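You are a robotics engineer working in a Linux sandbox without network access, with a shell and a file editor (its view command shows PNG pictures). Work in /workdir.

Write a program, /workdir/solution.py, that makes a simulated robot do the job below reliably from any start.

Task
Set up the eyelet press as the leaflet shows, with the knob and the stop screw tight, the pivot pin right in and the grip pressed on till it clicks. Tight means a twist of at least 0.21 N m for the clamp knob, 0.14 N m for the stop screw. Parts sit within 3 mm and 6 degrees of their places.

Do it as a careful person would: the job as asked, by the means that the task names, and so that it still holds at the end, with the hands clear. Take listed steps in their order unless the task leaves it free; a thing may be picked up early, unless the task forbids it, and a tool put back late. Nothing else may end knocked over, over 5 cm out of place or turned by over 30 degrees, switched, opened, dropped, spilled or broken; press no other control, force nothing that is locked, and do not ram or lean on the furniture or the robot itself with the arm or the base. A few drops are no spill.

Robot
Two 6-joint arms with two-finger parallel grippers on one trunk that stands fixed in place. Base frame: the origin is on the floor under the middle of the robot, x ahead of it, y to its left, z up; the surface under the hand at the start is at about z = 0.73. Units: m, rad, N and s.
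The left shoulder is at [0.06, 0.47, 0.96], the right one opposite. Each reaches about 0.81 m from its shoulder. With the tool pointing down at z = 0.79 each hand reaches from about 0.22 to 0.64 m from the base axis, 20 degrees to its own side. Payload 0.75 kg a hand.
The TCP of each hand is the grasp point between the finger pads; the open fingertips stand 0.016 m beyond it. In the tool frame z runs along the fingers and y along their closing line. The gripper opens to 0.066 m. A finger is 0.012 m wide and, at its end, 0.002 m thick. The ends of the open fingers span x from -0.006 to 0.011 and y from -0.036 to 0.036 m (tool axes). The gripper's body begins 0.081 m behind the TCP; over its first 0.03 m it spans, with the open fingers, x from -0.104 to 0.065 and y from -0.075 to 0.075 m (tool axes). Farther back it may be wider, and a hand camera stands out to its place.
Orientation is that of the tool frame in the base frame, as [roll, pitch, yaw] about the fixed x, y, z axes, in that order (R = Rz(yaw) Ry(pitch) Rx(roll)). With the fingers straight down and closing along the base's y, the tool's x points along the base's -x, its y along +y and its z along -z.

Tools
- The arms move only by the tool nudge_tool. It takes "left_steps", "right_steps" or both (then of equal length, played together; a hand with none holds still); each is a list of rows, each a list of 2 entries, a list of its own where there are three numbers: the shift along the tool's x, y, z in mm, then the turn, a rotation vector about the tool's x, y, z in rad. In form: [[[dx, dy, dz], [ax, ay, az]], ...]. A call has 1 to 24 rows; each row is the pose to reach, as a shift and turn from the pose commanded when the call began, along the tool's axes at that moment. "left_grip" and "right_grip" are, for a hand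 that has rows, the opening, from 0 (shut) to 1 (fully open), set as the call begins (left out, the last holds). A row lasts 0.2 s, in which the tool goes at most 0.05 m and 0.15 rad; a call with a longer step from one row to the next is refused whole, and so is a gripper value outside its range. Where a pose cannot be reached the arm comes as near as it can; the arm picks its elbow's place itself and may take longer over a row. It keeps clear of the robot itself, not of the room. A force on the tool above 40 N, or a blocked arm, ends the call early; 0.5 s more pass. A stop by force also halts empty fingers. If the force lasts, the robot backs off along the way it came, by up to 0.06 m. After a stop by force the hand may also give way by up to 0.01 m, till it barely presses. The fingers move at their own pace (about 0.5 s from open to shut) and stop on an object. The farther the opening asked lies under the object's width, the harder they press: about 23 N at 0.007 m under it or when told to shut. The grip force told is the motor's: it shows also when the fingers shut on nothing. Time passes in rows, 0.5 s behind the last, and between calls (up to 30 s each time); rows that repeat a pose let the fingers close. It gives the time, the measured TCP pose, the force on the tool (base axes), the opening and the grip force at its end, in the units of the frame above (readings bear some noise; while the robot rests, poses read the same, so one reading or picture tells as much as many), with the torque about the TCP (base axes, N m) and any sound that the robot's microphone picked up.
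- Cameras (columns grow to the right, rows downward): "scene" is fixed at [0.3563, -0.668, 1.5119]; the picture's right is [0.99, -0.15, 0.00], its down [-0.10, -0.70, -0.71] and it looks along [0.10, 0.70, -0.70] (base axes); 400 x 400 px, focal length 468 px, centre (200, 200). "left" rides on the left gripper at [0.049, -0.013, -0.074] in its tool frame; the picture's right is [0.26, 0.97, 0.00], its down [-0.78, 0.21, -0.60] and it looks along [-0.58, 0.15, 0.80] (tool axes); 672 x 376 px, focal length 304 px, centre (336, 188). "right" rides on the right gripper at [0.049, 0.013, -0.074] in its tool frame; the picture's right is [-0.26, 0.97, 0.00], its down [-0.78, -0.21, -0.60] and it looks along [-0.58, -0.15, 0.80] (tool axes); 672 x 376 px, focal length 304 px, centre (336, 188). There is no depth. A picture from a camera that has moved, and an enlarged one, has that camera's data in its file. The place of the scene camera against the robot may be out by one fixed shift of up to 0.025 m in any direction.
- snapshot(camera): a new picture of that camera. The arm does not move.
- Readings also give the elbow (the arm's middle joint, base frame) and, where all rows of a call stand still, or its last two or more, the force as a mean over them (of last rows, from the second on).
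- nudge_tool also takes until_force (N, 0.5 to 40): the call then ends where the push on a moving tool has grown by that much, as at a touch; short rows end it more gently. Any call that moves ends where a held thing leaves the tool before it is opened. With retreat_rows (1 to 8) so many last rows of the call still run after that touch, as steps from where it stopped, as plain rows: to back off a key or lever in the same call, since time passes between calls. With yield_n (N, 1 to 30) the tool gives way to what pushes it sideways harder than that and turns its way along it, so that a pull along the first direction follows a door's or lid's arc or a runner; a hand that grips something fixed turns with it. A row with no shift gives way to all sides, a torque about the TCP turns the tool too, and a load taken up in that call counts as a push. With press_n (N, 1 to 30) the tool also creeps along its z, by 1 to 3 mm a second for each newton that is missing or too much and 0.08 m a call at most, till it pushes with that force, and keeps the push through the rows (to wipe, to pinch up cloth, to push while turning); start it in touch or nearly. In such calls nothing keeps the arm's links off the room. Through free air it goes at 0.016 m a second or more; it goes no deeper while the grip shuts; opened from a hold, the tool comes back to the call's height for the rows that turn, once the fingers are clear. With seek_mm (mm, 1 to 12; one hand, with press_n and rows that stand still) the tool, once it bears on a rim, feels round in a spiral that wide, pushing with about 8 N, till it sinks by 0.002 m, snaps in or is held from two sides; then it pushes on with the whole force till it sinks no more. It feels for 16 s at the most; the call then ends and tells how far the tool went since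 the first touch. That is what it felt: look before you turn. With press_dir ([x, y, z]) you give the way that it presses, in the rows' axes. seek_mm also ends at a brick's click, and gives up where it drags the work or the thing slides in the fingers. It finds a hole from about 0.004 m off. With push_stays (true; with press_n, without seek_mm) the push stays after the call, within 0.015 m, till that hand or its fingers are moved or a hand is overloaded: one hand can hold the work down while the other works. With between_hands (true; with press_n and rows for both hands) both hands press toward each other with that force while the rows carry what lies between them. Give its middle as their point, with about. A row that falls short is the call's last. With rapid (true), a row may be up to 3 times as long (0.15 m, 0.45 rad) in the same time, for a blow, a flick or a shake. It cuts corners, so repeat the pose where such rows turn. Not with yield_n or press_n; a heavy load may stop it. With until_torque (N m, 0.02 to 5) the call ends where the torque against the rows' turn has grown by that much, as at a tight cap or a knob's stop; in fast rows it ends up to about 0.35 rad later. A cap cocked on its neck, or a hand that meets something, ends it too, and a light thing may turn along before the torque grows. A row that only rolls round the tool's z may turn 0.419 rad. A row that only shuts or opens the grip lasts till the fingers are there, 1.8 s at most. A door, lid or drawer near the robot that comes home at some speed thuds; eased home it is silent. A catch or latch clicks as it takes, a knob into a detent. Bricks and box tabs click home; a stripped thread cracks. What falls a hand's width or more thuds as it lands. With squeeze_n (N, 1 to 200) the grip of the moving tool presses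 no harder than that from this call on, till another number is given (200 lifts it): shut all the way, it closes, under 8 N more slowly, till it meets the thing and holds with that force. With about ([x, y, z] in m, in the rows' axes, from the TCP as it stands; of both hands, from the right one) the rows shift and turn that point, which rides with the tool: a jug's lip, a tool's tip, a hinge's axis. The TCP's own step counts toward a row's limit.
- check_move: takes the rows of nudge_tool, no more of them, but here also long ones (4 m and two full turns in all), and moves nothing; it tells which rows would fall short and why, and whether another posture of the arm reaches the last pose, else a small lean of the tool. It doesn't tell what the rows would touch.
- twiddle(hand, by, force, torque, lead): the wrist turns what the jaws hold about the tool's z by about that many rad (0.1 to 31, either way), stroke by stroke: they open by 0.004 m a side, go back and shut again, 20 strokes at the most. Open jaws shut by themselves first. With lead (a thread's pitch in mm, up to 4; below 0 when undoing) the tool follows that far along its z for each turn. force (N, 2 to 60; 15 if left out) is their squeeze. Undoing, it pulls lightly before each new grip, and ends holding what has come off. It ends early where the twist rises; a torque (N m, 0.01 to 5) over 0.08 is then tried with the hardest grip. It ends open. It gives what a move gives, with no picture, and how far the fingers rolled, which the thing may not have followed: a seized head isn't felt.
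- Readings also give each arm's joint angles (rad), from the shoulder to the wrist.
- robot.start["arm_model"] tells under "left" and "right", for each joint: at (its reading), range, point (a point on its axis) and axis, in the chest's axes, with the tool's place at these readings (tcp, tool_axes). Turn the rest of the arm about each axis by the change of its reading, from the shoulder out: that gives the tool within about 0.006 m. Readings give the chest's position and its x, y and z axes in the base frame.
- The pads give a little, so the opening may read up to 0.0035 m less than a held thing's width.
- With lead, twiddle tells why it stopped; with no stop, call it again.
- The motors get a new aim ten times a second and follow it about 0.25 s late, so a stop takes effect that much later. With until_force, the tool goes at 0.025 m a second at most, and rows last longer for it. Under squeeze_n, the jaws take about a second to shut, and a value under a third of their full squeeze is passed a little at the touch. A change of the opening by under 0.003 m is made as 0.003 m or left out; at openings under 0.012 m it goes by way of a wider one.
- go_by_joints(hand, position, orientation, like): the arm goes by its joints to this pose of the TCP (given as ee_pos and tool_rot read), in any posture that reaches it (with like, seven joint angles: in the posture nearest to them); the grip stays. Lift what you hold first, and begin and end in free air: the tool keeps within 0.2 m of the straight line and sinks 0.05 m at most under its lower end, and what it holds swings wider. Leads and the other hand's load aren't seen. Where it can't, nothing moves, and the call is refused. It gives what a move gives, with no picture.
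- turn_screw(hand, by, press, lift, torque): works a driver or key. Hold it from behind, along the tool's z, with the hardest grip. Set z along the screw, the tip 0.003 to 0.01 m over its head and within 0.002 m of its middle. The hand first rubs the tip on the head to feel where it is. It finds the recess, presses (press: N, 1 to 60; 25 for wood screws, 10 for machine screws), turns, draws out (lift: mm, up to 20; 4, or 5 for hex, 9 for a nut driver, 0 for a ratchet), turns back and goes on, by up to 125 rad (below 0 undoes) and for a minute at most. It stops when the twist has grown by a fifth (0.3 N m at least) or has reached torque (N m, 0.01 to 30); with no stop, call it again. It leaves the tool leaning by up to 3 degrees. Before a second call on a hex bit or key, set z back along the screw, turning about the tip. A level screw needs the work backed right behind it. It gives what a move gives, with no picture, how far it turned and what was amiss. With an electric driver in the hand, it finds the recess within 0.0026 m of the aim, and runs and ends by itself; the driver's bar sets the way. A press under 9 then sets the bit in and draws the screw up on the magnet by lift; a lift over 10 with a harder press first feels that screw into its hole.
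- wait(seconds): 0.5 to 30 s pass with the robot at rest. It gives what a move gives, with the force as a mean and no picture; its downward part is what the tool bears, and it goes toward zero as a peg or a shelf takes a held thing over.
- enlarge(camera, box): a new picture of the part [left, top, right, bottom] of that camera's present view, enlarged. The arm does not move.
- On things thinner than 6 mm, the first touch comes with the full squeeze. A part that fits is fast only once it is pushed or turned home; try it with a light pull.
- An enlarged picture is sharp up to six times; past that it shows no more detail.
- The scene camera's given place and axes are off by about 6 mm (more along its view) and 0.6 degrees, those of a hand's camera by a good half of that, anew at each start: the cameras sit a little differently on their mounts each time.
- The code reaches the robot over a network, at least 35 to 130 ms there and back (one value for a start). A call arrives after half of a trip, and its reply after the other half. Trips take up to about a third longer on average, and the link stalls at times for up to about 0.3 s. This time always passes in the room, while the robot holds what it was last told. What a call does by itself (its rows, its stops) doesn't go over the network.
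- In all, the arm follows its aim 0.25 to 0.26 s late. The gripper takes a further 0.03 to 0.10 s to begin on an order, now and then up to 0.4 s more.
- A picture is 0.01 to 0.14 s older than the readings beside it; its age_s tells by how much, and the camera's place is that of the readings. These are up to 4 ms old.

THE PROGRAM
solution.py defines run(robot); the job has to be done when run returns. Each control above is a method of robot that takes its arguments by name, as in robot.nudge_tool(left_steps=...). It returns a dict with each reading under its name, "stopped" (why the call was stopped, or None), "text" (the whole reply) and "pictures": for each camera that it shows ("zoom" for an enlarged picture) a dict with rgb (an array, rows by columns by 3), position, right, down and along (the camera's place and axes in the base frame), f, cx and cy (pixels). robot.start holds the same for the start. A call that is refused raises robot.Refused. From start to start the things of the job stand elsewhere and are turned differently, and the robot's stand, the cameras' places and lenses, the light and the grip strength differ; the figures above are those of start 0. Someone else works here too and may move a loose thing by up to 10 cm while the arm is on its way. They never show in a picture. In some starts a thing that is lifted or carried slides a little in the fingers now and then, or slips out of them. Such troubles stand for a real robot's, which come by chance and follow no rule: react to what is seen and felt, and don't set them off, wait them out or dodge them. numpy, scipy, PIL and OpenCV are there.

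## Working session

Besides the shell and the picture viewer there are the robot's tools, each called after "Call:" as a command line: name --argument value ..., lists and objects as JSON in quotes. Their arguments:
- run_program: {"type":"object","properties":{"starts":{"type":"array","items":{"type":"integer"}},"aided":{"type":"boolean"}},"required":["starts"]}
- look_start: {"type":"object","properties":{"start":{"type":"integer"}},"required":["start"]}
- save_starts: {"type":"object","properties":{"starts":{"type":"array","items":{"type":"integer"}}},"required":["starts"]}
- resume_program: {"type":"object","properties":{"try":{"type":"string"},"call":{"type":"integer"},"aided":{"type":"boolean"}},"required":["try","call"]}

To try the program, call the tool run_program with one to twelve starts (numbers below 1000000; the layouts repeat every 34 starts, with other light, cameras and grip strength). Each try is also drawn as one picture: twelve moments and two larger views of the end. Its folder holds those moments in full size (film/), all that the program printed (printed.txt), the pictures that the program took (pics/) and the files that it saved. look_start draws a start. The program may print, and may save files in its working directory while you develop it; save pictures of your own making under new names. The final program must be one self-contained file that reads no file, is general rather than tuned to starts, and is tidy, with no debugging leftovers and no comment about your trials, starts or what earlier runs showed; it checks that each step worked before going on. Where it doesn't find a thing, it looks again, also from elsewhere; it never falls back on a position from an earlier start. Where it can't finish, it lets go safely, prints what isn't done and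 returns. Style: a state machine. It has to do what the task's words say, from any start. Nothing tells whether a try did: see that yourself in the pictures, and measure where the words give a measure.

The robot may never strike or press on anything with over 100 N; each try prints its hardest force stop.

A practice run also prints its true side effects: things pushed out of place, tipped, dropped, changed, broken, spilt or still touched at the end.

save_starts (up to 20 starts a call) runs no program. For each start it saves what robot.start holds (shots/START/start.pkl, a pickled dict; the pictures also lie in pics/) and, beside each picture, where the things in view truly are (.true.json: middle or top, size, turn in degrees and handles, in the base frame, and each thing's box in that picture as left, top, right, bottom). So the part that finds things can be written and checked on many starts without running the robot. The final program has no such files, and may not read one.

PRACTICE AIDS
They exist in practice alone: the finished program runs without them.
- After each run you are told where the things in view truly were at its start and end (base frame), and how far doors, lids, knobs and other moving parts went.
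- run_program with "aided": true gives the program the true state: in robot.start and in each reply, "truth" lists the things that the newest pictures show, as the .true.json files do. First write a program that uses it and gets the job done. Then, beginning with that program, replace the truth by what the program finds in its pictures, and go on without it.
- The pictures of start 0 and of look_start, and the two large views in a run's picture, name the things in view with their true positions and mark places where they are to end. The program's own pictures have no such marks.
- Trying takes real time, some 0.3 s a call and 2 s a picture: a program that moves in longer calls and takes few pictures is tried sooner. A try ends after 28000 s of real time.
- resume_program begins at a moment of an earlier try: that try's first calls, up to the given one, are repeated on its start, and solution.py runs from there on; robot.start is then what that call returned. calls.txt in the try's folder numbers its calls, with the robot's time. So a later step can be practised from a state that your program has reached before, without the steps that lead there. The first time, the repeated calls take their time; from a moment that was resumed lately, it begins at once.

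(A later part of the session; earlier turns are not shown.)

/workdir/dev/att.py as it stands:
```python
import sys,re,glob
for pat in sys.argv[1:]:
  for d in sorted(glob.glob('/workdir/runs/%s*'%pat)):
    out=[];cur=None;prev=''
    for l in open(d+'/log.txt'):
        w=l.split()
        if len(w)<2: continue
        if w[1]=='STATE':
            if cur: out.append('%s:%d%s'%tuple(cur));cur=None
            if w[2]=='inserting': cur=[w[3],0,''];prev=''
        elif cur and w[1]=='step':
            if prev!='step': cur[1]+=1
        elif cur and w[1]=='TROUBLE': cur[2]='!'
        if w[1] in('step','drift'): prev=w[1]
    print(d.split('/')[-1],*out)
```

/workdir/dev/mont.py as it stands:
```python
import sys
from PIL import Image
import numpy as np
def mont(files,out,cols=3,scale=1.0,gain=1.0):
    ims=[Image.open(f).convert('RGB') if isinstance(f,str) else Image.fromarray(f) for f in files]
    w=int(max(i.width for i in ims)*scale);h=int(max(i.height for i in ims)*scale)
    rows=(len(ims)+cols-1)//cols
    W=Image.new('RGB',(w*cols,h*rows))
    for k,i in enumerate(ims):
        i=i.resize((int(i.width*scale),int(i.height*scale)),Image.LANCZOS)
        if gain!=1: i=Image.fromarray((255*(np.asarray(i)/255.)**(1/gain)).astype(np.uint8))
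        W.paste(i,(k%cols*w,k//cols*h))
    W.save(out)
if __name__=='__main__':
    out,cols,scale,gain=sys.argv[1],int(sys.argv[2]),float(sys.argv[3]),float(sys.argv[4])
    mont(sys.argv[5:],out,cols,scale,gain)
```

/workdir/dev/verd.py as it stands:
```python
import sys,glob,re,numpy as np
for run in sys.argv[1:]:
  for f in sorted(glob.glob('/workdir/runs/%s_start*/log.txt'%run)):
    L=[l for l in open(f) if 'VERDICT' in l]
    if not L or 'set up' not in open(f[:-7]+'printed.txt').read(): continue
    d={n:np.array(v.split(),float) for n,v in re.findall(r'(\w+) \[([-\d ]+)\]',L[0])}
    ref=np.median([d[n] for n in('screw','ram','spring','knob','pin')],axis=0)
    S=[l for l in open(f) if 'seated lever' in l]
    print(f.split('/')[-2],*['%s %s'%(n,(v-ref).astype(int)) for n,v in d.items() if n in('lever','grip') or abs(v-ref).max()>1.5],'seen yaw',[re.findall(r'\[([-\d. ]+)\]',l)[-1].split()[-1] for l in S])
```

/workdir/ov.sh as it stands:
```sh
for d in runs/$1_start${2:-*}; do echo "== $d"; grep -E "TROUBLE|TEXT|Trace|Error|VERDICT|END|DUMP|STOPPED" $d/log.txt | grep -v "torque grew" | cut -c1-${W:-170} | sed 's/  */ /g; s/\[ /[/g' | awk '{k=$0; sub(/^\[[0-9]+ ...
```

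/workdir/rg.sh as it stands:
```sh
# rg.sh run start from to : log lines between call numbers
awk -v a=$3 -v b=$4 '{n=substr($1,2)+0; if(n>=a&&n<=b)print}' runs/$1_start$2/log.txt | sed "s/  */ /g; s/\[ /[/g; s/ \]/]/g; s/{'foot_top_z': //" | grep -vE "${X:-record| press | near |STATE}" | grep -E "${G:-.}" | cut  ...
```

```bash
cd /workdir && sed -n 130,403p src/i_sight.py
```

```text
        jaws = jaws_shape(self.arms[hand].width)
        views = [view.moved(CAMERA[hand], ()) for view in views]
        starts = [pose(None, np.array(d) * MM) for d in itertools.product(range(-10, 11, 2), range(-10, 11, 2), range(-14, 15, 2))]
        starts = best_of([(views[-1].match(jaws, T, blur=4), T) for T in starts], 8)
        fit = max((fit_edges(jaws, T, views[-2:], spread(0.008, 0.005), (), (7, 4, 2), UPRIGHT, 200) for T in starts),
                  key=lambda f: f.support)
        fit = fit_edges(jaws, fit.T, views, spread(0.008, 0.006), (), (2, 1.5, 1), UPRIGHT)
        if fit.support > 0.45:
            self.calibration.mount[hand] = inv(fit.T) @ CAMERA[hand]
            self.calibration.mount_seen[hand] = (self.calibration.mount[hand], spread(0.0003, 0.004))
        note("mount", hand, fit.support, fit.T[:3, 3] / MM)

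    def search_press(self, hand, view):
        """Tries the press on each large blue patch of a picture."""
        press, fits = SHAPES["press"], [Fit(UPRIGHT)]
        _, red, yellow = tints(cv2.blur(view.rgb, (3, 3)), self.neutral[hand])
        for centre, _ in blobs((red < -0.2) & (yellow < -0.08), 250)[:3]:
            spot, guesses = view.on_level(centre, BENCH_Z + 0.045), []
            if norm(spot - MIDDLE) < 0.45:
                for yaw in np.arange(-64, 73, 8) * DEG:
                    R = rot(EZ * yaw)
                    guesses.append(slid(view, press, pose(R, spot - R @ (-0.005, 0.025, 0.045)), 30))
                fits += [fit_edges(press, T, [view], spread(0.02, 0.08), (), (8, 6, 4, 3, 2, 1.5, 1), most=400)
                         for T in best_of(guesses, 5)]
        return max(fits, key=lambda f: f.support * min(1, f.count / 200))

    def sight_press(self, hand, views, rough=False):
        """Fits the press in pictures taken from one posture and so corrects the calibration and the pictures' pose."""
        arm, press, T = self.arms[hand], SHAPES["press"], self.calibration.press
        others = self.screens(hand, ["press"])
        fit = fit_edges(press, T, views[:1], spread(0.003, 0.012), others, (5, 3, 2), most=400)
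        if rough or fit.support < 0.55:
            eye, axis = views[0].T[:3, 3], views[0].T[:3, 2]
            guesses = [slid(views[0], press, shifted(turned(T, axis * roll * DEG, eye), axis * depth), 55 if rough else 25, others, 2.5)
                       for roll in ((-7.5, -5, -2.5, 0, 2.5, 5, 7.5) if rough else (0,)) for depth in (-0.01, 0, 0.01)]
            fit = max([fit] + [fit_edges(press, G, views[:1], spread(0.02, 0.08), others, (8, 6, 4, 3, 2), most=400)
                               for G in best_of(guesses, 4 if rough else 2)], key=lambda f: f.support)
        fit = fit_edges(press, fit.T, views, spread(0.005, 0.03), others, (2.5, 1.5, 1))
        good = fit.support > 0.5 and fit.count > 100
        note("press", hand, fit.support, fit.count, (apply(fit.T, (0, 0, 0.08)) - apply(T, (0, 0, 0.08))) / MM)
        show("press", views[0], [(press, fit.T)], others, not good)
        if good:
            self.calibration.add(hand, arm.q, views[0].T, fit)
            for view in views:
                view.T = arm.camera()
        return good

    def find_press(self, hand):
        """Looks down on the bench from high up until the press is made out."""
        views = []
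        for x, y in ((0, 0), (0, -0.15), (0, 0.15), (-0.1, 0), (0.08, 0)):
            spot = MIDDLE + (x, y, 0) if self.calibration.press is None else self.calibration.press[:3, 3] + (x / 2, y / 2, 0)
            if self.visit(hand, spot, 0.44, (-0.35, -0.15 * SIDE[hand], 1), without=["press"]):
                views.append(self.look(hand))
                self.neutral[hand] = bench_colour(views[-1])
                self.measure_mount(hand, views[-2:])
                view = views[-1].moved(self.arms[hand].camera(), [(jaws_shape(OPEN), inv(self.calibration.mount[hand]))])
                fit = self.search_press(hand, view)
                note("search", hand, fit.support, fit.count)
                show("search", view, [(SHAPES["press"], fit.T)])
                if fit.support > 0.52 and fit.count > 150:
                    self.calibration.add(hand, self.arms[hand].q, view.T, fit)
                    return
        raise Trouble("the press was not found")

    def calibrate(self, hand):
        """Views the press from several sides, from afar at first; gives the pictures."""
        seen, views = 0, []
        for distance, side in ((0.4, (-0.8, 0.5, 1)), (0.36, (0, 0.6, 1)), (0.33, (-0.7, -0.3, 1)), (0.28, (-0.1, 0, 1)),
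                               (0.26, (-0.2, 1.2, 1)), (0.24, (-1.2, 0.8, 1)), (0.24, (-1.1, -0.3, 1))):
            spot = apply(self.calibration.press, (-0.01, 0.01, 0.07))
            if self.visit(hand, spot, distance, np.multiply(side, (1, -SIDE[hand], 1)), without=["press"], room=0.045):
                views.append(self.look(hand))
                seen += self.sight_press(hand, views[-1:], rough=seen < 3)
        if seen < 4:
            raise Trouble("the " + hand + " camera does not make out the press")
        self.measure_mount(hand, views[-5:])
        self.calibration.solve()
        return views

    def roam(self, centre, spread_by):
        """Yields hands and their pictures, each aimed at the part of the bench that has been seen least so far."""
        cells = np.array([(x, y, BENCH_Z + 0.018) for x in np.arange(0.16, 0.76, 0.02) for y in np.arange(-0.56, 0.62, 0.02)])
        local = apply(inv(self.calibration.press), cells)
        cells = cells[on_workplace(local) & (SHAPES["press"].distance(local) > 0)]
        want = np.exp(-0.5 * (np.linalg.norm((cells - centre)[:, :2], axis=1) / spread_by) ** 2)
        near = np.exp(-0.5 * (cdist(cells, cells) / 0.07) ** 2).astype(np.float32)
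        while True:
            k = (near @ want).argmax()
            hand = nearer_hand(cells[k] + self.rng.uniform(-0.04, 0.04))
            self.park(OTHER[hand])
            away = unit((cells[k] - self.calibration.press[:3, 3]) * (1, 1, 0))
            want *= 1 - 0.3 * near[k]
            if self.visit(hand, cells[k], 0.34, EZ + 0.2 * away + self.rng.normal(size=3) * 0.15, without=SHAPES):
                view = self.look(hand)
                close = np.linalg.norm(cells - view.T[:3, 3], axis=1) < 0.47
                want[close & view.open_to(cells, self.screens(hand, self.things) + [STAND], 0.004)] *= 0.15
                yield hand, view

    def record(self, name, fit):
        """Keeps a sight of a resting thing, joined with the last one and set down on what it lies on."""
        fit = Fit(fit.T, loosened(fit.info, 0.0003, 0.004), fit.support, fit.count)
        if name in self.things and name in self.certainty:
            fit = fused(fit, Fit(self.things[name], loosened(self.certainty[name], 0.001, 0.008)))
        T, centre = fit.T, middle(name, fit.T)
        for axis in T[:3, :3].T[::-1][:3 if name in ("shoe", "lever") + BOARDS else 1]:
            square = EZ * np.sign(axis[2]) if abs(axis[2]) > 0.7 else unit(axis * (1, 1, 0))
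            turn = swing(axis, square)
            if norm(turn) < (8 * DEG if abs(axis[2]) > 0.7 and name != "lever" else 2 * DEG):
                T = turned(T, turn, centre)
                if abs(axis[2]) > 0.7:
                    break
        fall = floor_under(centre, self.obstacles([name])) - lowest(name, T)
        cover = np.linalg.inv(fit.info)
        if abs(fall) > 0.002 + min(2 * math.sqrt(cover[2, 2]), 0.004) and name not in BOARDS:
            fall = max(BENCH_Z - lowest(name, T), 0)
        T = shifted(T, cover[:3, 2] / (cover[2, 2] + 0.0002 ** 2) * fall)
        note("record", name, merit(fit), middle(name, T) / MM, T[:3, 2], fall / MM)
        self.things[name], self.certainty[name] = T, fit.info

    def credit(self, hand, name, fit, view):
        """The merit of a fit, less where things do not usually lie.

        It has none if it is of the wrong colour, is inside another thing, or would do as well farther along some straight edges.
        """
        centre, low, others = middle(name, fit.T), lowest(name, fit.T), self.obstacles((name,) + ZONES)
        share = colour_share(name, fit.T, view, self.neutral[hand])
        clash = name not in BOARDS and any(shape.distance(apply(inv(T), [centre]))[0] < 0 for shape, T in others
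                                           if shape not in map(SHAPES.get, BOARDS))
        height = low - storey(centre, others)
        aloft = min(abs(height), abs(low - floor_under(centre, others))) > 0.0045 and name not in BOARDS + tuple(STOWED)
        beyond = any(SHAPES[zone].distance(apply(inv(self.things[zone]), [centre]))[0] < 0 for zone in ("backdrop", "leaflet"))
        note("try", name, merit(fit), fit.count, share, clash, aloft, beyond, centre / MM, (low - BENCH_Z) / MM)
        if name in ("ram", "lever"):
            along = [shifted(fit.T, fit.T[:3, 2] * SHAPES[name].radius * d) for d in (-0.4, 0.4)]
            rivals = [fit_edges(SHAPES[name], T, [view], spread(0.0003, 0.003), others, (1.3,)) for T in along]
            clash |= max(rival.support for rival in rivals) > 0.9 * fit.support
        if clash or share < (0.2 if name == "pin" else 0.4) or not -0.016 < height < 0.045:
            return 0.0
        return merit(fit) - 0.08 * aloft - 0.08 * beyond - 0.03 * (name == "die")

    def leads(self, hand, view, name):
        """Pixels of a picture where something that is not yet known might be that thing."""
        press, found = self.calibration.press, []
        if TINTS[name] is not STEEL:
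            known = self.screens(hand, () if name in BOARDS else BOARDS + ("press",))
            mask = tinted(name, cv2.blur(view.rgb, (3, 3)), self.neutral[hand]) & ~view.fingers() & ~view.cover(known, 2)
            mask &= darker(view) if name in ("knob", "grip", "shoe") else True
            area = (SHAPES[name].radius * view.f / (view.T[2, 3] - BENCH_Z)) ** 2
            found = [uv for uv, size in blobs(mask, 0.12 * area, 5) if size < 6 * area]
        if TINTS[name] is STEEL or name in ("shoe", "knob"):
            found += list(oddities(view, self.screens(hand), press)[:5])
        spots = [view.on_level(uv, BENCH_Z + 0.015) for uv in found]
        return [spot for spot in spots if on_workplace(apply(inv(press), spot)) and norm(spot - view.T[:3, 3]) < 0.55][:7]

    def scan(self, hand, view, names):
        """Searches a picture for things, enlarging the small ones; gives (name, fit) pairs, the likeliest first."""
        others, enlarged, found = self.screens(hand), [], []
        for name in names:
            radius = SHAPES[name].radius
            for spot in self.leads(hand, view, name):
                if sum(norm(spot - place) < 0.015 for tried, place in self.dead_ends if tried == name) > 1:
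                    continue
                close = view if radius > 0.03 else next((v for place, v in enlarged if norm(place - spot) < 0.01), None)
                if close is None:
                    close = self.look(hand, spot, 0.045)
                    enlarged.append((spot, close))
                fit = recognise(name, close, spot, min(radius, 0.09), others)
                show(name + "_try", close, [(SHAPES[name], fit.T)], others)
                credit = self.credit(hand, name, fit, close)
                if credit > 0.4:
                    found.append((credit, (name, fit)))
                if credit > 0.6:
                    break
                self.dead_ends.append((name, spot))
        return best_of(found, 12)

    def confirm(self, name, fit):
        """Goes to where a thing seemed to be and recognises it afresh."""
        shape, spot = SHAPES[name], middle(name, fit.T)
        hand = nearer_hand(spot)
        self.park(OTHER[hand])
        for _ in range(2):
            side = EZ + (0.3 if name in BOARDS else 0.7) * unit((SHOULDER[hand] - spot) * (1, 1, 0))
            if not self.visit(hand, spot, 0.2 + 1.4 * shape.radius, side, without=BOARDS + ("shoe",)):
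                return False
            view, others = self.look(hand, spot, shape.radius * 1.3 + 0.02), self.screens(hand)
            rivals = [n for n in next((kin for kin in (BOARDS, ("die", "knob")) if name in kin), [name]) if n not in self.things]
            fits = {n: recognise(n, view, spot, 0.012 + shape.radius * 0.6, others, [fit.T] * (n == name)) for n in rivals}
            credit, name = max((self.credit(hand, n, fits[n], view), n) for n in rivals)
            fit, spot = fits[name], middle(name, fits[name].T)
            show(name + "_conf", view, [(SHAPES[name], fit.T)], others)
            if credit < 0.43:
                return False
            outline, before = apply(fit.T, SHAPES[name].P[::20]), self.screens(hand, BOARDS) * (name not in BOARDS)
            if credit > 0.54 and view.open_to(outline).mean() > 0.75 and view.open_to(outline, before).mean() > 0.6:
                self.record(name, fit)
                for part, (board, T) in STOWED.items():
                    if board == name:
                        self.things.setdefault(part, self.things[name] @ T)
                return True
        return False

    def survey(self, names, centre, spread_by, views=14):
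        """Looks about the bench, first round a centre, until the things are found; gives those that were not."""
        self.dead_ends = []
        pictures = itertools.islice(self.roam(centre, spread_by), views)
        while missing := [name for name in names if name not in self.things]:
            hand, view = next(pictures, (None, None))
            if view is None:
                break
            show("survey", view)
            for name, fit in self.scan(hand, view, missing):
                if name not in self.things:
                    self.confirm(name, fit)
        return missing

    def in_sight(self, hand, name):
        """Whether a hand's camera has a thing in view; the lever has to show both its ends, or its length tells nothing."""
        T = self.things[name]
        ends = middle(name, T) + np.outer((-1, 1), T[:3, 2]) * SHAPES[name].radius * (name == "lever")
        return all(abs(x) < 0.95 * z and abs(y) < 0.52 * z for x, y, z in apply(inv(self.arms[hand].camera()), ends))

    def sharpen(self, hand, name):
        """Looks closely at a resting thing; tells whether it is still about where it was."""
        shape, T, others = SHAPES[name], self.things[name], self.screens(hand, [name])
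        view = self.look(hand, middle(name, T), shape.radius + 0.018)
        rough = view.crop(middle(name, T), shape.radius + 0.02, 2200)
        starts = [spun(T, a * DEG) for a in SPINS.get(name, (0,))]
        fits = []
        for start in starts + [slid(rough, shape, S, 18, others)[1] for S in starts]:
            start = fit_edges(shape, start, [rough], looseness(name, start, 0.003, 0.002, 0.03), others, (4, 3, 2), most=300).T
            fits.append(fit_edges(shape, start, [view], looseness(name, start, 0.003, 0.002, 0.03), others, (3, 2, 1.3)))
        fit = max(fits, key=lambda f: merit(f) - 5 * norm(middle(name, f.T) - middle(name, T)))
        if merit(fit) < 0.62 and not (name in STOWED and merit(fit) > 0.45):
            again = recognise(name, view, middle(name, T), 0.02, others)
            if merit(again) > merit(fit) + 0.07 and self.credit(hand, name, again, view) > 0.5:
                fit = again
        show("sharp_" + name, view, [(shape, fit.T)], others)
        if merit(fit) > 0.42:
            self.record(name, fit)
        return merit(fit) > 0.42

    def inspect(self, hand, view=None):
        """Measures how a part sits in the fingers, but for the lever's slide and roll; tells whether it was made out there."""
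        arm, (name, held) = self.arms[hand], self.held[hand]
        shape = SHAPES[name]
        view = view or self.look(hand, middle(name, arm.tool() @ held), shape.radius + 0.014)
        tool, others = arm.tool(), self.screens(hand, [name])

        def refit(T, widths):
            prior = spread((0.003, 0.0006, 0.003), (0.03, 0.2, 0.03), tool[:3, :3])
            slide, spin = np.r_[T[:3, 2], 0, 0, 0], np.r_[0, 0, 0, T[:3, 2]]
            if name == "lever":
                prior = prior + np.outer(slide, slide) / 0.0002 ** 2 + np.outer(spin, spin) / 0.001 ** 2
            if name in SPINS:
                prior = np.linalg.inv(np.linalg.inv(prior) + np.outer(spin, spin) * 0.6 ** 2)
            return fit_edges(shape, T, [view], pinned(prior, T, apply(tool, PINCH)), others, widths, most=400)

        T = tool @ held
        fit = max((refit(T, widths) for widths in ((12, 7, 4, 2.5, 2), (4, 2.5, 2))), key=merit)
        if merit(fit) < 0.6:
            rough, reach = view.crop(apply(tool, PINCH), 2 * shape.radius + 0.01, 2500), 40 if name == "lever" else 90
            starts = [turned(T, tool[:3, 1] * a * DEG, apply(tool, PINCH)) for a in range(-reach, reach + 1, 5)]
            starts = best_of([slid(rough, shape, S, 20, others) for S in starts], 5)
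            again = max((refit(S, (7, 4, 2.5, 2)) for S in starts), key=merit)
            fit = again if merit(again) > merit(fit) + 0.03 else fit
        now = inv(tool) @ fit.T
        note("inspect", name, merit(fit), fit.count, (middle(name, now) - middle(name, held)) / MM, swing(held[:3, 2], now[:3, 2]) / DEG, arm.width / MM)
        show("held_" + name, view, [(shape, fit.T)], others)
        seen = merit(fit) > 0.35 + min(0.6 * norm(swing(held[:3, 2], now[:3, 2])), 0.15)
        if seen:
            self.held[hand], self.certainty[name] = (name, now), fit.info
        return seen
```

```bash
cd /workdir && grep -n "shoe" src/*.py | cut -c1-200 | grep -v "^src/[k-n]_"; grep -n -A16 "^def shoe_shape" src/c_models.py; sed -n '/^def recognise/,/^def [a-z]/p' src/h_find.py; grep -n -A12 "^def matched" src/*.py; grep -n "SPINS =" -A3 src/*.py
```

```text
src/c_models.py:8:    """Origin on the bench under the ram; x is the way the shoe slides in, y points to the column."""
src/c_models.py:177:def shoe_shape():
src/c_models.py:224:SHAPES = {"press": press_shape(), "rack": rack_shape(), "rest": rest_shape(), "shoe": shoe_shape(), "die": die_shape(),
src/g_arm.py:13:MASSES = {"shoe": 0.2, "ram": 0.15, "lever": 0.2}
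src/h_find.py:7:         "screw": [(90, (0,), 12), (180, (0,), 360), (70, (0,), 15)], "shoe": [(0, (0,), 7.5)],
src/h_find.py:12:TOPS = {"rack": 0.012, "rest": 0.012, "shoe": 0.01, "press": 0.014}
src/h_find.py:21:TINTS = {"rack": WOOD, "rest": WOOD, "shoe": ((-3, 0.2),) + BLACK[1:], "die": STEEL, "knob": BLACK, "ram": STEEL,
src/h_find.py:127:    chosen, axis = poses[:3], 0 if name in ("shoe",) + BOARDS else 2
src/h_find.py:163:    small = [(shape, T) for shape, T in known if shape not in (SHAPES["rack"], SHAPES["rest"], SHAPES["press"], SHAPES["shoe"])]
src/i_sight.py:235:        for axis in T[:3, :3].T[::-1][:3 if name in ("shoe", "lever") + BOARDS else 1]:
src/i_sight.py:277:            mask &= darker(view) if name in ("knob", "grip", "shoe") else True
src/i_sight.py:280:        if TINTS[name] is STEEL or name in ("shoe", "knob"):
src/i_sight.py:314:            if not self.visit(hand, spot, 0.2 + 1.4 * shape.radius, side, without=BOARDS + ("shoe",)):
src/j_hold.py:23:SEATS = {"shoe": Seat("press", None, (0.4, 0, 14.3), EX, 58.5, 53.4), "die": Seat("shoe", None, (0.4, 0, 14.2), -EZ, 13.3, 9.8, 1),
src/j_hold.py:24:         "knob": Seat("shoe", None, (-59.85, 0, 5.6), -EZ, 22, 18, 15.5), "screw": Seat("press", None, (0, -38, 111), -EZ, 13, 9, 5.2),
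src/j_hold.py:30:PINCHES = {"shoe": [(-50, 29.8, 0), (-60, 29.8, 2), (-35, 29.8, 0), (-20, 29.8, 1)],
src/j_hold.py:36:REARS = {"shoe": pose(rot(-EY * 90 * DEG), (-0.086, 0, 0.005)), "pin": pose(None, (0, 0, 0.047)), "grip": pose(None, (0, 0, 0.064))}
src/j_hold.py:37:END_ON = {"shoe": 0, "spring": 0, "die": 1, "lever": 20}
src/j_hold.py:38:DEPTHS = {"shoe": (13,), "lever": (7, 11.5, 13.5)}
src/j_hold.py:61:            if name == "shoe":
src/j_hold.py:67:                tip = apply(inv(CAMERA["left"]), G[:3, 3] + G[:3, 0] * 0.02 * (name == "shoe"))
177:def shoe_shape():
178-    """Origin under the die's hole; x is the way it slides in."""
179-    s = Shape(0.8)
180-    w, nose, cut, top = V(14.88), V(19.93), V(2.82), V(9.53)
181-    tail = nose - 106
182-    s.prism([(tail, -w), (nose - cut, -w), (nose, cut - w), (nose, w - cut), (nose - cut, w), (tail, w)], 0, top)
183-    s.hole(V(6.38), top)
184-    s.hole(V(3.63), top, at(V(-60.02), 0))
185-    return s.done()
186-
187-
188-def rack_shape():
189-    s = Shape(1.5)
190-    top = V(10.86)
191-    s.prism(rect(-54, 54, -95, 95), 0, top)
192-    for x, y, r, bore, high in ((V(-28.07), V(62.83), V(14.62), V(8.34), V(42.64)), (V(-28.03), V(0.4236), V(13.50), V(6.49), V(20.59)),
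193-                                (V(28.20), V(0.3781), V(10.45), V(3.40), V(20.56)), (V(28.22), V(62.63), V(10.52), V(3.29), V(30.59)),
def recognise(name, view, point, reach, others, hints=()):
    """The best fit of a thing that rests, any way up or as hinted, within reach (m) of the line of sight to a point."""
    level = storey(point, others)
    shape, spot = SHAPES[name], view.on_level(view.project(point)[0], level + 0.015)
    rough = view.crop(spot, shape.radius + reach + 0.01, np.clip(42 / shape.radius, 600, 2200))
    pixels = int(reach * rough.f / rough.project(spot)[1])
    guesses, fits = [], []
    for R in rest_turns(name, bool(level > BENCH_Z)):
        T = shifted(laid(name, R, spot), EZ * (level - BENCH_Z))
        score, shift, _ = rough.slide(shape, T, pixels, [o for o in others if o[0] not in map(SHAPES.get, TOPS)], 1.6, 100)
        centre = middle(name, T)
        aim = rough.project(centre)[0] + shift
        height = centre[2] + max(floor_under(rough.on_level(aim, centre[2] + 0.008), others) - level, 0)
        guesses.append((score, shifted(T, rough.on_level(aim, height) - centre)))
    starts = [slid(rough, shape, T, pixels, others, 1.6)[1] for T in hints] + varied(name, best_of(guesses, len(guesses)))
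    for k, G in enumerate(starts):
        if k > 3 and merit(best_of(fits, 1)[0]) > 0.65:
            break
        for height, tilt, favour in ((0.0005, 0.006, 1.15), (0.006, 0.002 / shape.radius, 1))[:1 if name in BOARDS else 2]:
            prior = looseness(name, G, 0.012, height, tilt)
            T = fit_edges(shape, G, [rough], prior, others, (4, 3, 2, 1.2), most=200).T
            fit = fit_edges(shape, T, [view], prior, others, (3, 2), G, 400)
            fit = fit_edges(shape, fit.T, [view], looseness(name, G, 0.004, 0.002, 0.0006 / shape.radius), others, (1.6, 1.3), most=400)
            fits.append((merit(fit) * fit.count ** 0.1 * favour, fit))
    return best_of(fits, 1)[0]


def oddities(view, known, press):
src/j_hold.py:90:def matched(name, T, like):
src/j_hold.py-91-    """Of the poses in which a part looks the same as in T, the one nearest to another."""
src/j_hold.py-92-    if name not in TURNED:
src/j_hold.py-93-        return min(alike(name, T), key=lambda P: norm(gap(P, like)[1]))
src/j_hold.py-94-    if name == "spring" and T[:3, 2] @ like[:3, 2] < 0:
src/j_hold.py-95-        T = flipped(T)
src/j_hold.py-96-    return pose(rot(swing(like[:3, 2], T[:3, 2])) @ like[:3, :3], T[:3, 3])
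src/j_hold.py-97-
src/j_hold.py-98-
src/j_hold.py-99-def squared(name, G):
src/j_hold.py-100-    """A round part's pose in the tool's frame, spun so that its y lies along the fingers' closing line."""
src/j_hold.py-101-    x = unit(np.cross(EY, G[:3, 2]))
src/j_hold.py-102-    return pose(np.c_[x, np.cross(G[:3, 2], x), G[:3, 2]], G[:3, 3]) if name in TURNED else G
src/h_find.py:11:SPINS = {"spring": (0, 90, 180, 270), "knob": (0, 15, 30)}
src/h_find.py-12-TOPS = {"rack": 0.012, "rest": 0.012, "shoe": 0.01, "press": 0.014}
src/h_find.py-13-HEAD = 0.12
src/h_find.py-14-LEVEL = np.array([[0, 0, 1.0], [0, -1, 0], [1, 0, 0]])
```

```bash
cd /workdir && ls runs/050_start73/dbg | grep -i shoe | head -30; W=130 bash ov.sh 050 70 | head -20
```

```text
0057_010_shoe_try.jpg
0057_011_shoe_try.jpg
0057_012_shoe_try.jpg
0057_013_shoe_try.jpg
0057_014_shoe_try.jpg
0057_015_shoe_try.jpg
0057_016_shoe_try.jpg
0072_026_shoe_conf.jpg
0075_028_shoe_try.jpg
0077_029_shoe_conf.jpg
0107_034_sharp_shoe.jpg
0109_035_sharp_shoe.jpg
0114_036_held_shoe.jpg
0118_037_held_shoe.jpg
0124_038_sharp_shoe.jpg
0129_039_sharp_shoe.jpg
0131_040_sharp_shoe.jpg
0135_041_sharp_shoe.jpg
0137_042_sharp_shoe.jpg
0142_043_held_shoe.jpg
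0148_044_held_shoe.jpg
0150_045_held_shoe.jpg
0150_047_near_shoe.jpg
0158_048_held_shoe.jpg
0158_050_near_shoe.jpg
0162_052_near_shoe.jpg
0170_053_held_shoe.jpg
0170_055_near_shoe.jpg
0172_057_near_shoe.jpg
0190_058_seated_shoe.jpg
== runs/050_start70
[85] DUMP sur real 175 robot 90
[388] STOPPED nudge_tool stopped in row 15 (right hand): the held thing left the tool; the commanded pose is now the measured one
[388] TEXT ['heard: thud']
[389] TEXT ['heard: thud, thud']
[390] TROUBLE the right arm was stopped: the held thing left the tool 
[445] TROUBLE the screw was not found 
[463] TROUBLE the screw is not in its seat 
[521] TROUBLE the screw was not found 
[536] TROUBLE the screw is not in its seat 
[594] TROUBLE the screw was not found 
[609] TROUBLE the screw is not in its seat 
[677] TROUBLE the screw was not found 
[679] VERDICT shoe [3 -2 -1] die [3 -2 -1] knob [3 -2 -1] screw [-319 136 -841] spring [-174 247 -121] ram [25 280 -35] leve
[679] END t 1901.7 {'shoe': 0.5, 'die': 0.25, 'knob': 0.5, 'screw': 16.5}
[679] DUMP end real 1114 robot 954
```

```bash
cd /workdir && d=runs/050_start73/dbg; rm -f pics/m1.png; python dev/mont.py pics/m1.png 3 0.7 0.7 $d/0129_039* $d/0131_040* $d/0135_041* $d/0137_042* $d/0142_043* $d/0190_058*; X="record| press | near " W=170 bash rg.sh 050 70 365 392
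```

```text
[365] gripped screw 20.4 32.8
[367] inspect screw 0.726 264 [-0.04 -0.16 -0.45] [0.71 0.3 -0.85] 20.4
[367] STATE choosing screw
[367] STATE fetching screw
[367] PLAN screw l c2.0+0.0 t40 | r c1.4+1.6 t30 | r c0.6+1.6 t60
[369] inspect screw 0.787 263 [0.12 0.2 -0.27] [-0.17 0.04 0.21] 20.4
[375] STATE choosing screw
[375] STATE fetching screw
[375] PLAN screw r c1.4+1.6 t30 | r c0.6+1.6 t60
[384] at part [-0.61 0.28 -0.56]
[385] gripped screw 20.4 33.6
[387] inspect screw 0.702 192 [0.2 0.06 -0.22] [0.06 0.53 0.1] 20.4
[387] STATE choosing screw
[387] STATE fetching screw
[387] PLAN screw r c0.5+0.0 t59
[387] STATE inserting screw
[388] STOPPED nudge_tool stopped in row 15 (right hand): the held thing left the tool; the commanded pose is now the measured one
[388] TEXT ['heard: thud']
[389] TEXT ['heard: thud, thud']
[390] TROUBLE the right arm was stopped: the held thing left the tool 
[390] STATE recovering screw
[391] STATE choosing screw
[391] STATE searching screw
```

View /workdir/pics/m1.png

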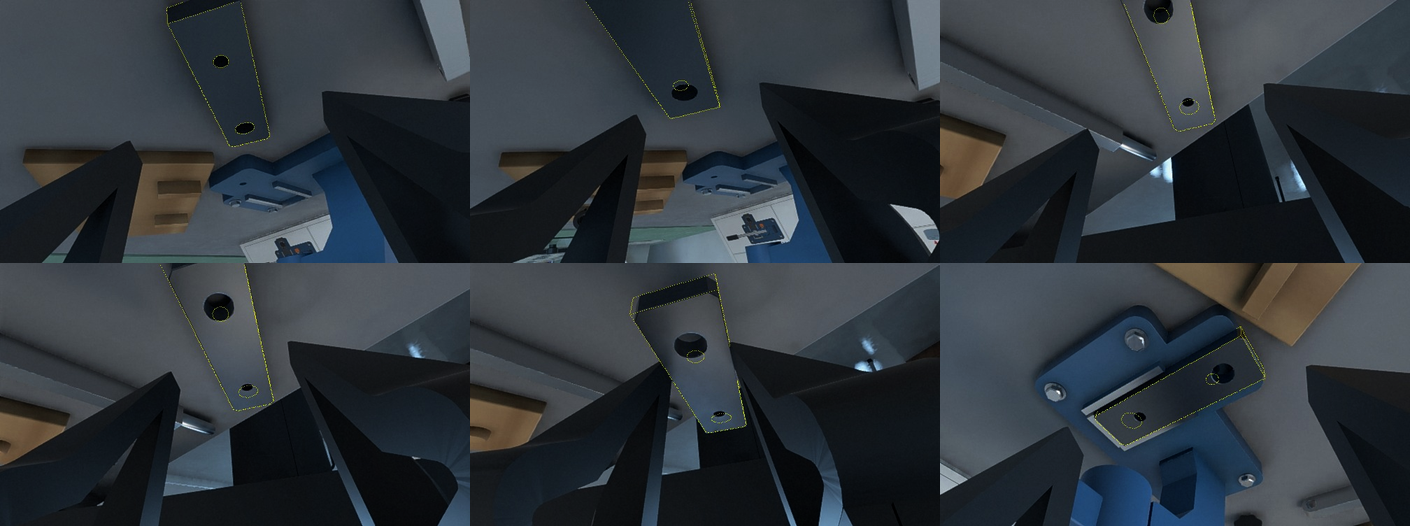

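```bash
cd /workdir && cat dev/hooks.py | head -120; sed -n 383,392p runs/050_start70/calls.txt | cut -c1-250; grep -E "^\[38[0-9]\]" runs/050_start70/log.txt | grep -E "record" | cut -c1-150
```

```text
# ---- dev hooks
import os,time,pickle,traceback
np.set_printoptions(precision=2,suppress=True,linewidth=170)
class DEV: calls=0;t0=time.time();n=0;log=open('log.txt','w',buffering=1);truth={};simt=0;rt=0
def note(*a):
    print('[%d]'%DEV.calls,*[('%.3g'%v if abs(v)<100 else '%.1f'%v) if isinstance(v,(float,np.floating)) else v for v in a],file=DEV.log)
def show(tag,view,items=(),others=(),on=True):
    if not on: return
    im=(255*(view.rgb/255.)**(1/1.5)).astype(np.uint8)
    cols=[(255,255,0),(0,255,0),(255,0,255),(0,255,255),(255,0,0),(255,255,255)]
    for k,(shape,T) in enumerate(items):
        for u,v in np.rint(view.project(apply(T,shape.P[view.samples(shape,T,others,3000)]))[0]).astype(int): im[v,u]=cols[k%6]
    os.makedirs('dbg',exist_ok=True);DEV.n+=1;cv2.imwrite('dbg/%04d_%03d_%s.jpg'%(DEV.calls,DEV.n,tag),im[...,::-1],[1,92])
class Spy:
    def __init__(s,r): s.__dict__['r']=r
    def __getattr__(s,k):
        a=getattr(s.r,k)
        if k in('start','Refused'): return a
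        def f(**kw):
            DEV.calls+=1;t=time.time();r=a(**kw);DEV.rt+=time.time()-t
            for t in r.get('truth') or []:
                o=DEV.truth.get(t['name']);c=getattr(DEV,'cell',None);n=NT.get(t['name'])
                if o and c and n and c.calibration.press is not None and not c.holder(n) and not o.get('held') and (norm(np.subtract(o['centre'],t['centre']))>.0015 or abs(o['tilt']-t['tilt'])>2):
                    note('MOVED',n,'by',np.subtract(t['centre'],o['centre'])@c.calibration.press[:3,:3]/MM,'tilt',o['tilt'],t['tilt'],'since',o['at'])
                DEV.truth[t['name']]=dict(t,at=DEV.calls,held=bool(c and n and c.holder(n)))
            if r.get('stopped'): note('STOPPED',k,r['stopped'])
            if k not in('snapshot','enlarge'):
                ex=[l for l in r['text'].split('\n') if not l.startswith(('time_s','left_','right_','chest','left joints','right joints','stops so far','stopped in'))]
                if ex: note('TEXT',ex)
            return r
        return f
def dump(cell,tag,extra=None):
    r=cell.robot;cell.robot=None
    for a in cell.arms.values(): a.robot=None
    d=dict(cell={k:v for k,v in vars(cell).items() if k not in('arms','calibration','robot','stances','stance','pickups','booked')},cal=vars(cell.calibration),arms={h:{k:v for k,v in vars(a).items() if k not in('robot','calibration','reply','held','arms')} for h,a in cell.arms.items()},extra=extra if not isinstance(extra,Stance) else dict(vars(extra),hold=vars(extra.hold)),calls=DEV.calls,start=r.start)
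    pickle.dump(d,open('state_%s.pkl'%tag,'wb'));note('DUMP',tag,'real',round(time.time()-DEV.t0),'robot',round(DEV.rt))
    cell.robot=r
    for a in cell.arms.values(): a.robot=r
def restore(robot,cls,path):
    d=pickle.load(open(path,'rb'));robot.r.start=d['start'];cell=cls(robot)
    vars(cell).update(d['cell']);vars(cell.calibration).update(d['cal'])
    for h in HANDS: vars(cell.arms[h]).update(d['arms'][h],held=cell.held)
    DEV.calls=d['calls'];return cell,d['extra']
TN={'die':'eyelet die','knob':'clamp knob','screw':'stop screw','spring':'return spring','ram':'press ram','pin':'pivot pin','grip':'lever grip','lever':'press lever','shoe':'die shoe','rack':'tooling rack','rest':'lever rest'}
NT={v:k for k,v in TN.items()}
def start_no(): return int(os.getcwd().split('start')[1].split('_')[0])
def tr(c,n):
    t=DEV.truth.get(TN[n])
    if t: note('TRUE',n,apply(inv(c.calibration.press),t['centre'])/MM,'yaw',t['yaw'],'tilt',t['tilt'],'')
def ft(c,h,tag=''):
    r=c.arms[h].reply;R=c.calibration.press[:3,:3];a=c.arms[h]
    note('FT',tag,h,'F',np.array(r[h+'_ft_force'])@R,'M',np.array(r[h+'_torque'])@R,'pinch',apply(inv(c.calibration.press)@a.tool(),PINCH)/MM,'dq',np.round((a.q-a.aim)/MM),'w',a.width/MM)
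def where(c,h):
    n,G=c.held[h];X=inv(c.calibration.press)@c.arms[h].tool()@G
    note('HELD',n,'at',X[:3,3]/MM,'z',X[:3,2]/DEG,'x',X[:3,0]/DEG if n in('shoe','lever') else '')
DEV.moves=[]
def _follow(s,path,pace=0.035,free=True,push=(0,0,0),_f=Arm.follow,**o):
    q0,c0,lag,n0=s.q,s.command,s.lag.copy(),DEV.calls
    r=_f(s,path,pace,free,push,**o)
    DEV.moves.append(dict(n0=n0,n=DEV.calls,hand=s.hand,free=free,pace=pace,push=push,q0=q0,c0=c0,q=s.q,c=s.command,aim=s.aim,way=s.way,lag=lag,held=s.held.get(s.hand),stopped=r,raw=s.reply[s.hand+'_joint angles'],F=s.reply[s.hand+'_ft_force'],M=s.reply[s.hand+'_torque'],t=s.reply['time_s']))
    return r
Arm.follow=_follow
def setup(robot,run,call):
    robot=Spy(robot);now=robot.start
    c,_=restore(robot,Job,'/workdir/runs/%s/state_end.pkl'%run);DEV.cell=c;DEV.calls=call
    M=[m for m in pickle.load(open('/workdir/runs/%s/moves.pkl'%run,'rb')) if m['n']<=call]
    c.held.clear();c.way_out={};c.steadying=None
    for h,a in c.arms.items():
        a.read(now);m=[m for m in M if m['hand']==h][-1]
        a.command,a.aim,a.way,a.lag=m['c'],m['aim'],m['way'],m['lag']
        if m['held']: c.held[h]=m['held']
        a.opening=a.told=0 if m['held'] else OPEN
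    return c
383 1049.6 s nudge_tool
384 1050.9 s nudge_tool
385 1052.1 s nudge_tool
386 1054.7 s nudge_tool
387 1054.8 s enlarge
388 1059.1 s nudge_tool
389 1059.9 s go_by_joints
390 1060.7 s go_by_joints
391 1061.5 s nudge_tool
392 1067.0 s nudge_tool
[380] record screw 0.64 [422.83  29.52 740.51] [-0.87 -0.49 -0.  ] 0.642
[382] record screw 0.63 [423.09  29.45 740.57] [-0.87 -0.49  0.  ] 0.258
```

```bash
cd /workdir && grep -H -E "left the tool;|slipped out" runs/0[3-5]*_start*/log.txt | grep -v TROUBLE.*stopped | sed 's/runs.//; s/.log.txt//' | cut -c1-100 | head -60; grep -H "Trouble while" runs/0[3-5]*_start*/printed.txt | grep -E "left the tool|slipped" | sed 's/runs.//; s/.printed.txt//' | cut -c1-70
```

```text
030_start8:[128] STOPPED nudge_tool stopped in row 7 (right hand): the held thing left the tool; the
031_start13:[155] STOPPED nudge_tool stopped in row 9 (left hand): the held thing left the tool; the
031_start13:[157] TROUBLE the die has slipped out 
031_start2:[186] STOPPED nudge_tool stopped in row 7 (right hand): the held thing left the tool; the
031_start2:[341] TROUBLE the die has slipped out 
033_start17:[119] STOPPED nudge_tool stopped in row 10 (left hand): the held thing left the tool; th
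033_start8:[105] STOPPED nudge_tool stopped in row 23 (right hand): the held thing left the tool; th
033_start8:[130] STOPPED nudge_tool stopped in row 8 (left hand): the held thing left the tool; the 
035_start8:[127] STOPPED nudge_tool stopped in row 6 (right hand): the held thing left the tool; the
037_start8:[364] STOPPED nudge_tool stopped in row 10 (left hand): the held thing left the tool; the
038_start0:[140] STOPPED nudge_tool stopped in row 10 (left hand): the held thing left the tool; the
038_start0:[141] TROUBLE the die has slipped out 
038_start4:[102] STOPPED nudge_tool stopped in row 1 (left hand): the held thing left the tool; the 
039_start12:[347] STOPPED nudge_tool stopped in row 10 (right hand): the held thing left the tool; t
039_start14:[157] STOPPED nudge_tool stopped in row 9 (left hand): the held thing left the tool; the
039_start5:[429] STOPPED nudge_tool stopped in row 4 (right hand): the held thing left the tool; the
039_start5:[495] STOPPED nudge_tool stopped in row 6 (left hand): the held thing left the tool; the 
039_start5:[496] TROUBLE the screw has slipped out 
039_start5:[511] STOPPED nudge_tool stopped in row 11 (left hand): the held thing left the tool; the
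039_start5:[512] TROUBLE the screw has slipped out 
039_start7:[94] STOPPED nudge_tool stopped in row 6 (right hand): the held thing left the tool; the 
039_start7:[95] TROUBLE the shoe has slipped out 
039_start7:[397] STOPPED nudge_tool stopped in row 10 (right hand): the held thing left the tool; th
039_start7:[398] TROUBLE the screw has slipped out 
039_start7:[601] STOPPED nudge_tool stopped in row 6 (left hand): the held thing left the tool; the 
039_start7:[602] TROUBLE the ram has slipped out 
043_start13:[136] STOPPED nudge_tool stopped in row 18 (left hand): the held thing left the tool; th
043_start13:[186] STOPPED nudge_tool stopped in row 10 (left hand): the held thing left the tool; th
043_start13:[187] TROUBLE the die has slipped out 
043_start5:[857] STOPPED nudge_tool stopped in row 10 (right hand): the held thing left the tool; th
043_start5:[858] TROUBLE the pin has slipped out 
043_start7:[599] STOPPED nudge_tool stopped in row 5 (right hand): the held thing left the tool; the
043_start7:[606] TROUBLE the ram has slipped out 
043_start8:[100] STOPPED nudge_tool stopped in row 7 (right hand): the held thing left the tool; the
043_start8:[101] TROUBLE the shoe has slipped out 
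047_start13:[101] STOPPED nudge_tool stopped in row 10 (left hand): the held thing left the tool; th
047_start13:[102] TROUBLE the shoe has slipped out 
047_start39:[353] STOPPED nudge_tool stopped in row 5 (left hand): the held thing left the tool; the
047_start45:[91] STOPPED nudge_tool stopped in row 5 (left hand): the held thing left the tool; the 
048_start37:[122] STOPPED nudge_tool stopped in row 11 (left hand): the held thing left the tool; th
048_start39:[695] STOPPED nudge_tool stopped in row 6 (right hand): the held thing left the tool; th
048_start39:[814] STOPPED nudge_tool stopped in row 9 (right hand): the held thing left the tool; th
048_start39:[815] TROUBLE the lever has slipped out 
048_start42:[759] STOPPED nudge_tool stopped in row 9 (right hand): the held thing left the tool; th
048_start42:[798] STOPPED nudge_tool stopped in row 13 (right hand): the held thing left the tool; t
048_start7:[123] STOPPED nudge_tool stopped in row 5 (right hand): the held thing left the tool; the
048_start7:[212] STOPPED nudge_tool stopped in row 6 (right hand): the held thing left the tool; the
049_start41:[110] STOPPED nudge_tool stopped in row 5 (right hand): the held thing left the tool; th
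049_start43:[491] STOPPED nudge_tool stopped in row 9 (left hand): the held thing left the tool; the
050_start70:[388] STOPPED nudge_tool stopped in row 15 (right hand): the held thing left the tool; t
047_start13:Trouble while fitting the shoe: the shoe has slipped out
048_start37:Trouble while fitting the die: the left arm was stopped: t
048_start39:Trouble while fitting the ram: the right arm was stopped: 
048_start39:Trouble while fitting the lever: the lever has slipped out
048_start42:Trouble while fitting the lever: the right arm was stopped
048_start42:Trouble while fitting the lever: the right arm was stopped
048_start7:Trouble while fitting the shoe: the right arm was stopped: 
048_start7:Trouble while fitting the shoe: the right arm was stopped: 
049_start41:Trouble while fitting the shoe: the right arm was stopped:
049_start43:Trouble while fitting the screw: the left arm was stopped:
050_start70:Trouble while fitting the screw: the right arm was stopped
```

```bash
cd /workdir && sed -n 1,125p src/h_find.py | grep -n -A7 -E "^def (spun|alike|flipped|middle|merit|varied)"; grep -n -A5 -E "^def (spun|flipped|turned)" src/a_base.py
```

```text
74:def middle(name, T):
75-    return apply(T, SHAPES[name].middle)
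76-
77-
78-def laid(name, R, spot):
79-    """The pose of a thing that is turned by R and rests on the bench with its middle over a spot."""
80-    T = pose(R, np.r_[spot[:2], 0] - R @ SHAPES[name].middle)
81-    return shifted(T, EZ * (BENCH_Z - lowest(name, T)))
--
101:def merit(fit):
102-    return fit.support * min(1, fit.count / 120) ** 0.5
103-
104-
105-def looseness(name, T, shift, height, tilt):
106-    """What is known of a resting thing's pose; its heading is freer than its tilt, and coils and flutes may lie any way."""
107-    cover = np.linalg.inv(spread((shift, shift, height), (tilt, tilt, max(tilt, 0.12))))
108-    spin = np.r_[0, 0, 0, T[:3, 2]] * (0.6 if name in SPINS else 0)
--
125:def varied(name, poses):
67:def turned(T, v, about):
68-    """T turned by the rotation vector v about a point, both in T's parent frame."""
69-    R = rot(v)
70-    return pose(R @ T[:3, :3], R @ (T[:3, 3] - about) + about)
71-
72-
73:def spun(T, angle):
74-    """T turned about its own z."""
75-    return T @ pose(rot(EZ * angle))
76-
77-
78-def gap(A, B):
```

```bash
cd /workdir && W=130 bash ov.sh 050 68 | head -20; python dev/att.py 050; python dev/verd.py 050
```

```text
== runs/050_start68
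[79] DUMP sur real 156 robot 83
[105] TROUBLE the shoe is not where it was 
[254] TROUBLE the die is not in its seat 
[282] TROUBLE there is no way to handle the die 
   (x2)
[285] TROUBLE the die is not where it was 
   (x2)
[330] TROUBLE the die is not made out in the fingers 
   (x2)
[954] TEXT ['heard: snap']
[1017] VERDICT shoe [6 -1 0] die [6 -1 0] knob [6 -1 0] screw [6 -1 1] spring [6 -1 0] ram [6 -1 0] lever [5 -2 0] p
[1017] END t 2639.8 {'shoe': 1.75, 'die': 9.0, 'knob': 0.25, 'screw': 0.5, 'spring': 0.25, 'ram': 0.5, 'lever': 1.25, 'grip': 0.25
[1017] DUMP end real 1812 robot 1555
050_start68 shoe:1 die:2 knob:1 die:0! die:0! die:1 screw:2 spring:1 ram:1 lever:1 pin:1 grip:1
050_start70 shoe:1 die:3 knob:1 screw:0!
050_start71 shoe:1 die:1 knob:1 screw:1 spring:1 ram:1 lever:1 pin:1 grip:1
050_start72 shoe:1 die:2 knob:1 screw:1 spring:1 ram:1 lever:2 pin:1 grip:1
050_start73 shoe:3 die:9! die:10! die:6! die:10! die:10! die:9! die:6! die:10! die:4! die:3! die:5!
050_start74 shoe:1 die:2 knob:1 screw:1 spring:1 ram:1 lever:1 pin:1 grip:1
050_start76 shoe:1 die:2 knob:1 screw:1 spring:1 ram:1 lever:1! lever:1 pin:1 grip:2
050_start77 shoe:1 die:1 knob:1 screw:2 spring:1 ram:1 lever:1 pin:1 grip:1
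050_start78 shoe:1 die:1 knob:1 screw:1 spring:1 ram:1 lever:1 pin:1 grip:1
050_start79 shoe:1 die:1 knob:1 screw:1 spring:1 ram:1 lever:1 pin:1 grip:2
050_start82 shoe:1 die:2 knob:2 screw:1 spring:3 ram:1 lever:1 pin:1 grip:1
050_start84 shoe:1 die:2 knob:1 screw:2 spring:1 ram:1 lever:2 pin:1 grip:1
050_start68 lever [-1 -1  0] grip [-1  0 -1] seen yaw ['-2.52', '-0.49', '-0.46', '-2.48', '-0.41']
050_start71 lever [0 0 0] grip [ 2  1 -1] seen yaw ['-2.11', '0.26', '-1.69', '0.02']
050_start72 lever [ 0 -1  0] grip [ 0  0 -1] seen yaw ['1.47', '-2.29', '-0.23', '-0.12']
050_start74 die [-2  0  0] lever [ 0 -2  0] grip [ 1 -1 -2] seen yaw ['2.13', '-1.56', '-1.32', '0.11']
050_start76 lever [ 0 -1  0] grip [ 0 -1 -1] seen yaw ['-0.74', '-1.9', '-1.58', '0.06']
050_start77 lever [ 1 -1  0] grip [ 0 -1 -1] seen yaw ['-1.75', '-0.36', '-2.24', '-0.27']
050_start78 lever [-1 -1  0] grip [-1  0 -1] seen yaw ['1.33', '1.92', '1.67', '-0.1']
050_start79 screw [2 0 1] lever [ 1 -1  0] grip [ 3 -1 -2] seen yaw ['1.29', '-0.53', '0.14', '1.74', '1.59', '-0.27']
050_start82 lever [ 0 -1  0] grip [ 1 -1 -1] seen yaw ['-0.11', '0.91', '2.12', '2.', '2.21']
050_start84 ram [2 0 0] lever [ 0 -1  0] grip [ 1 -1 -2] seen yaw ['-2.02', '1.04', '1.63', '-2.29', '2.03']
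```

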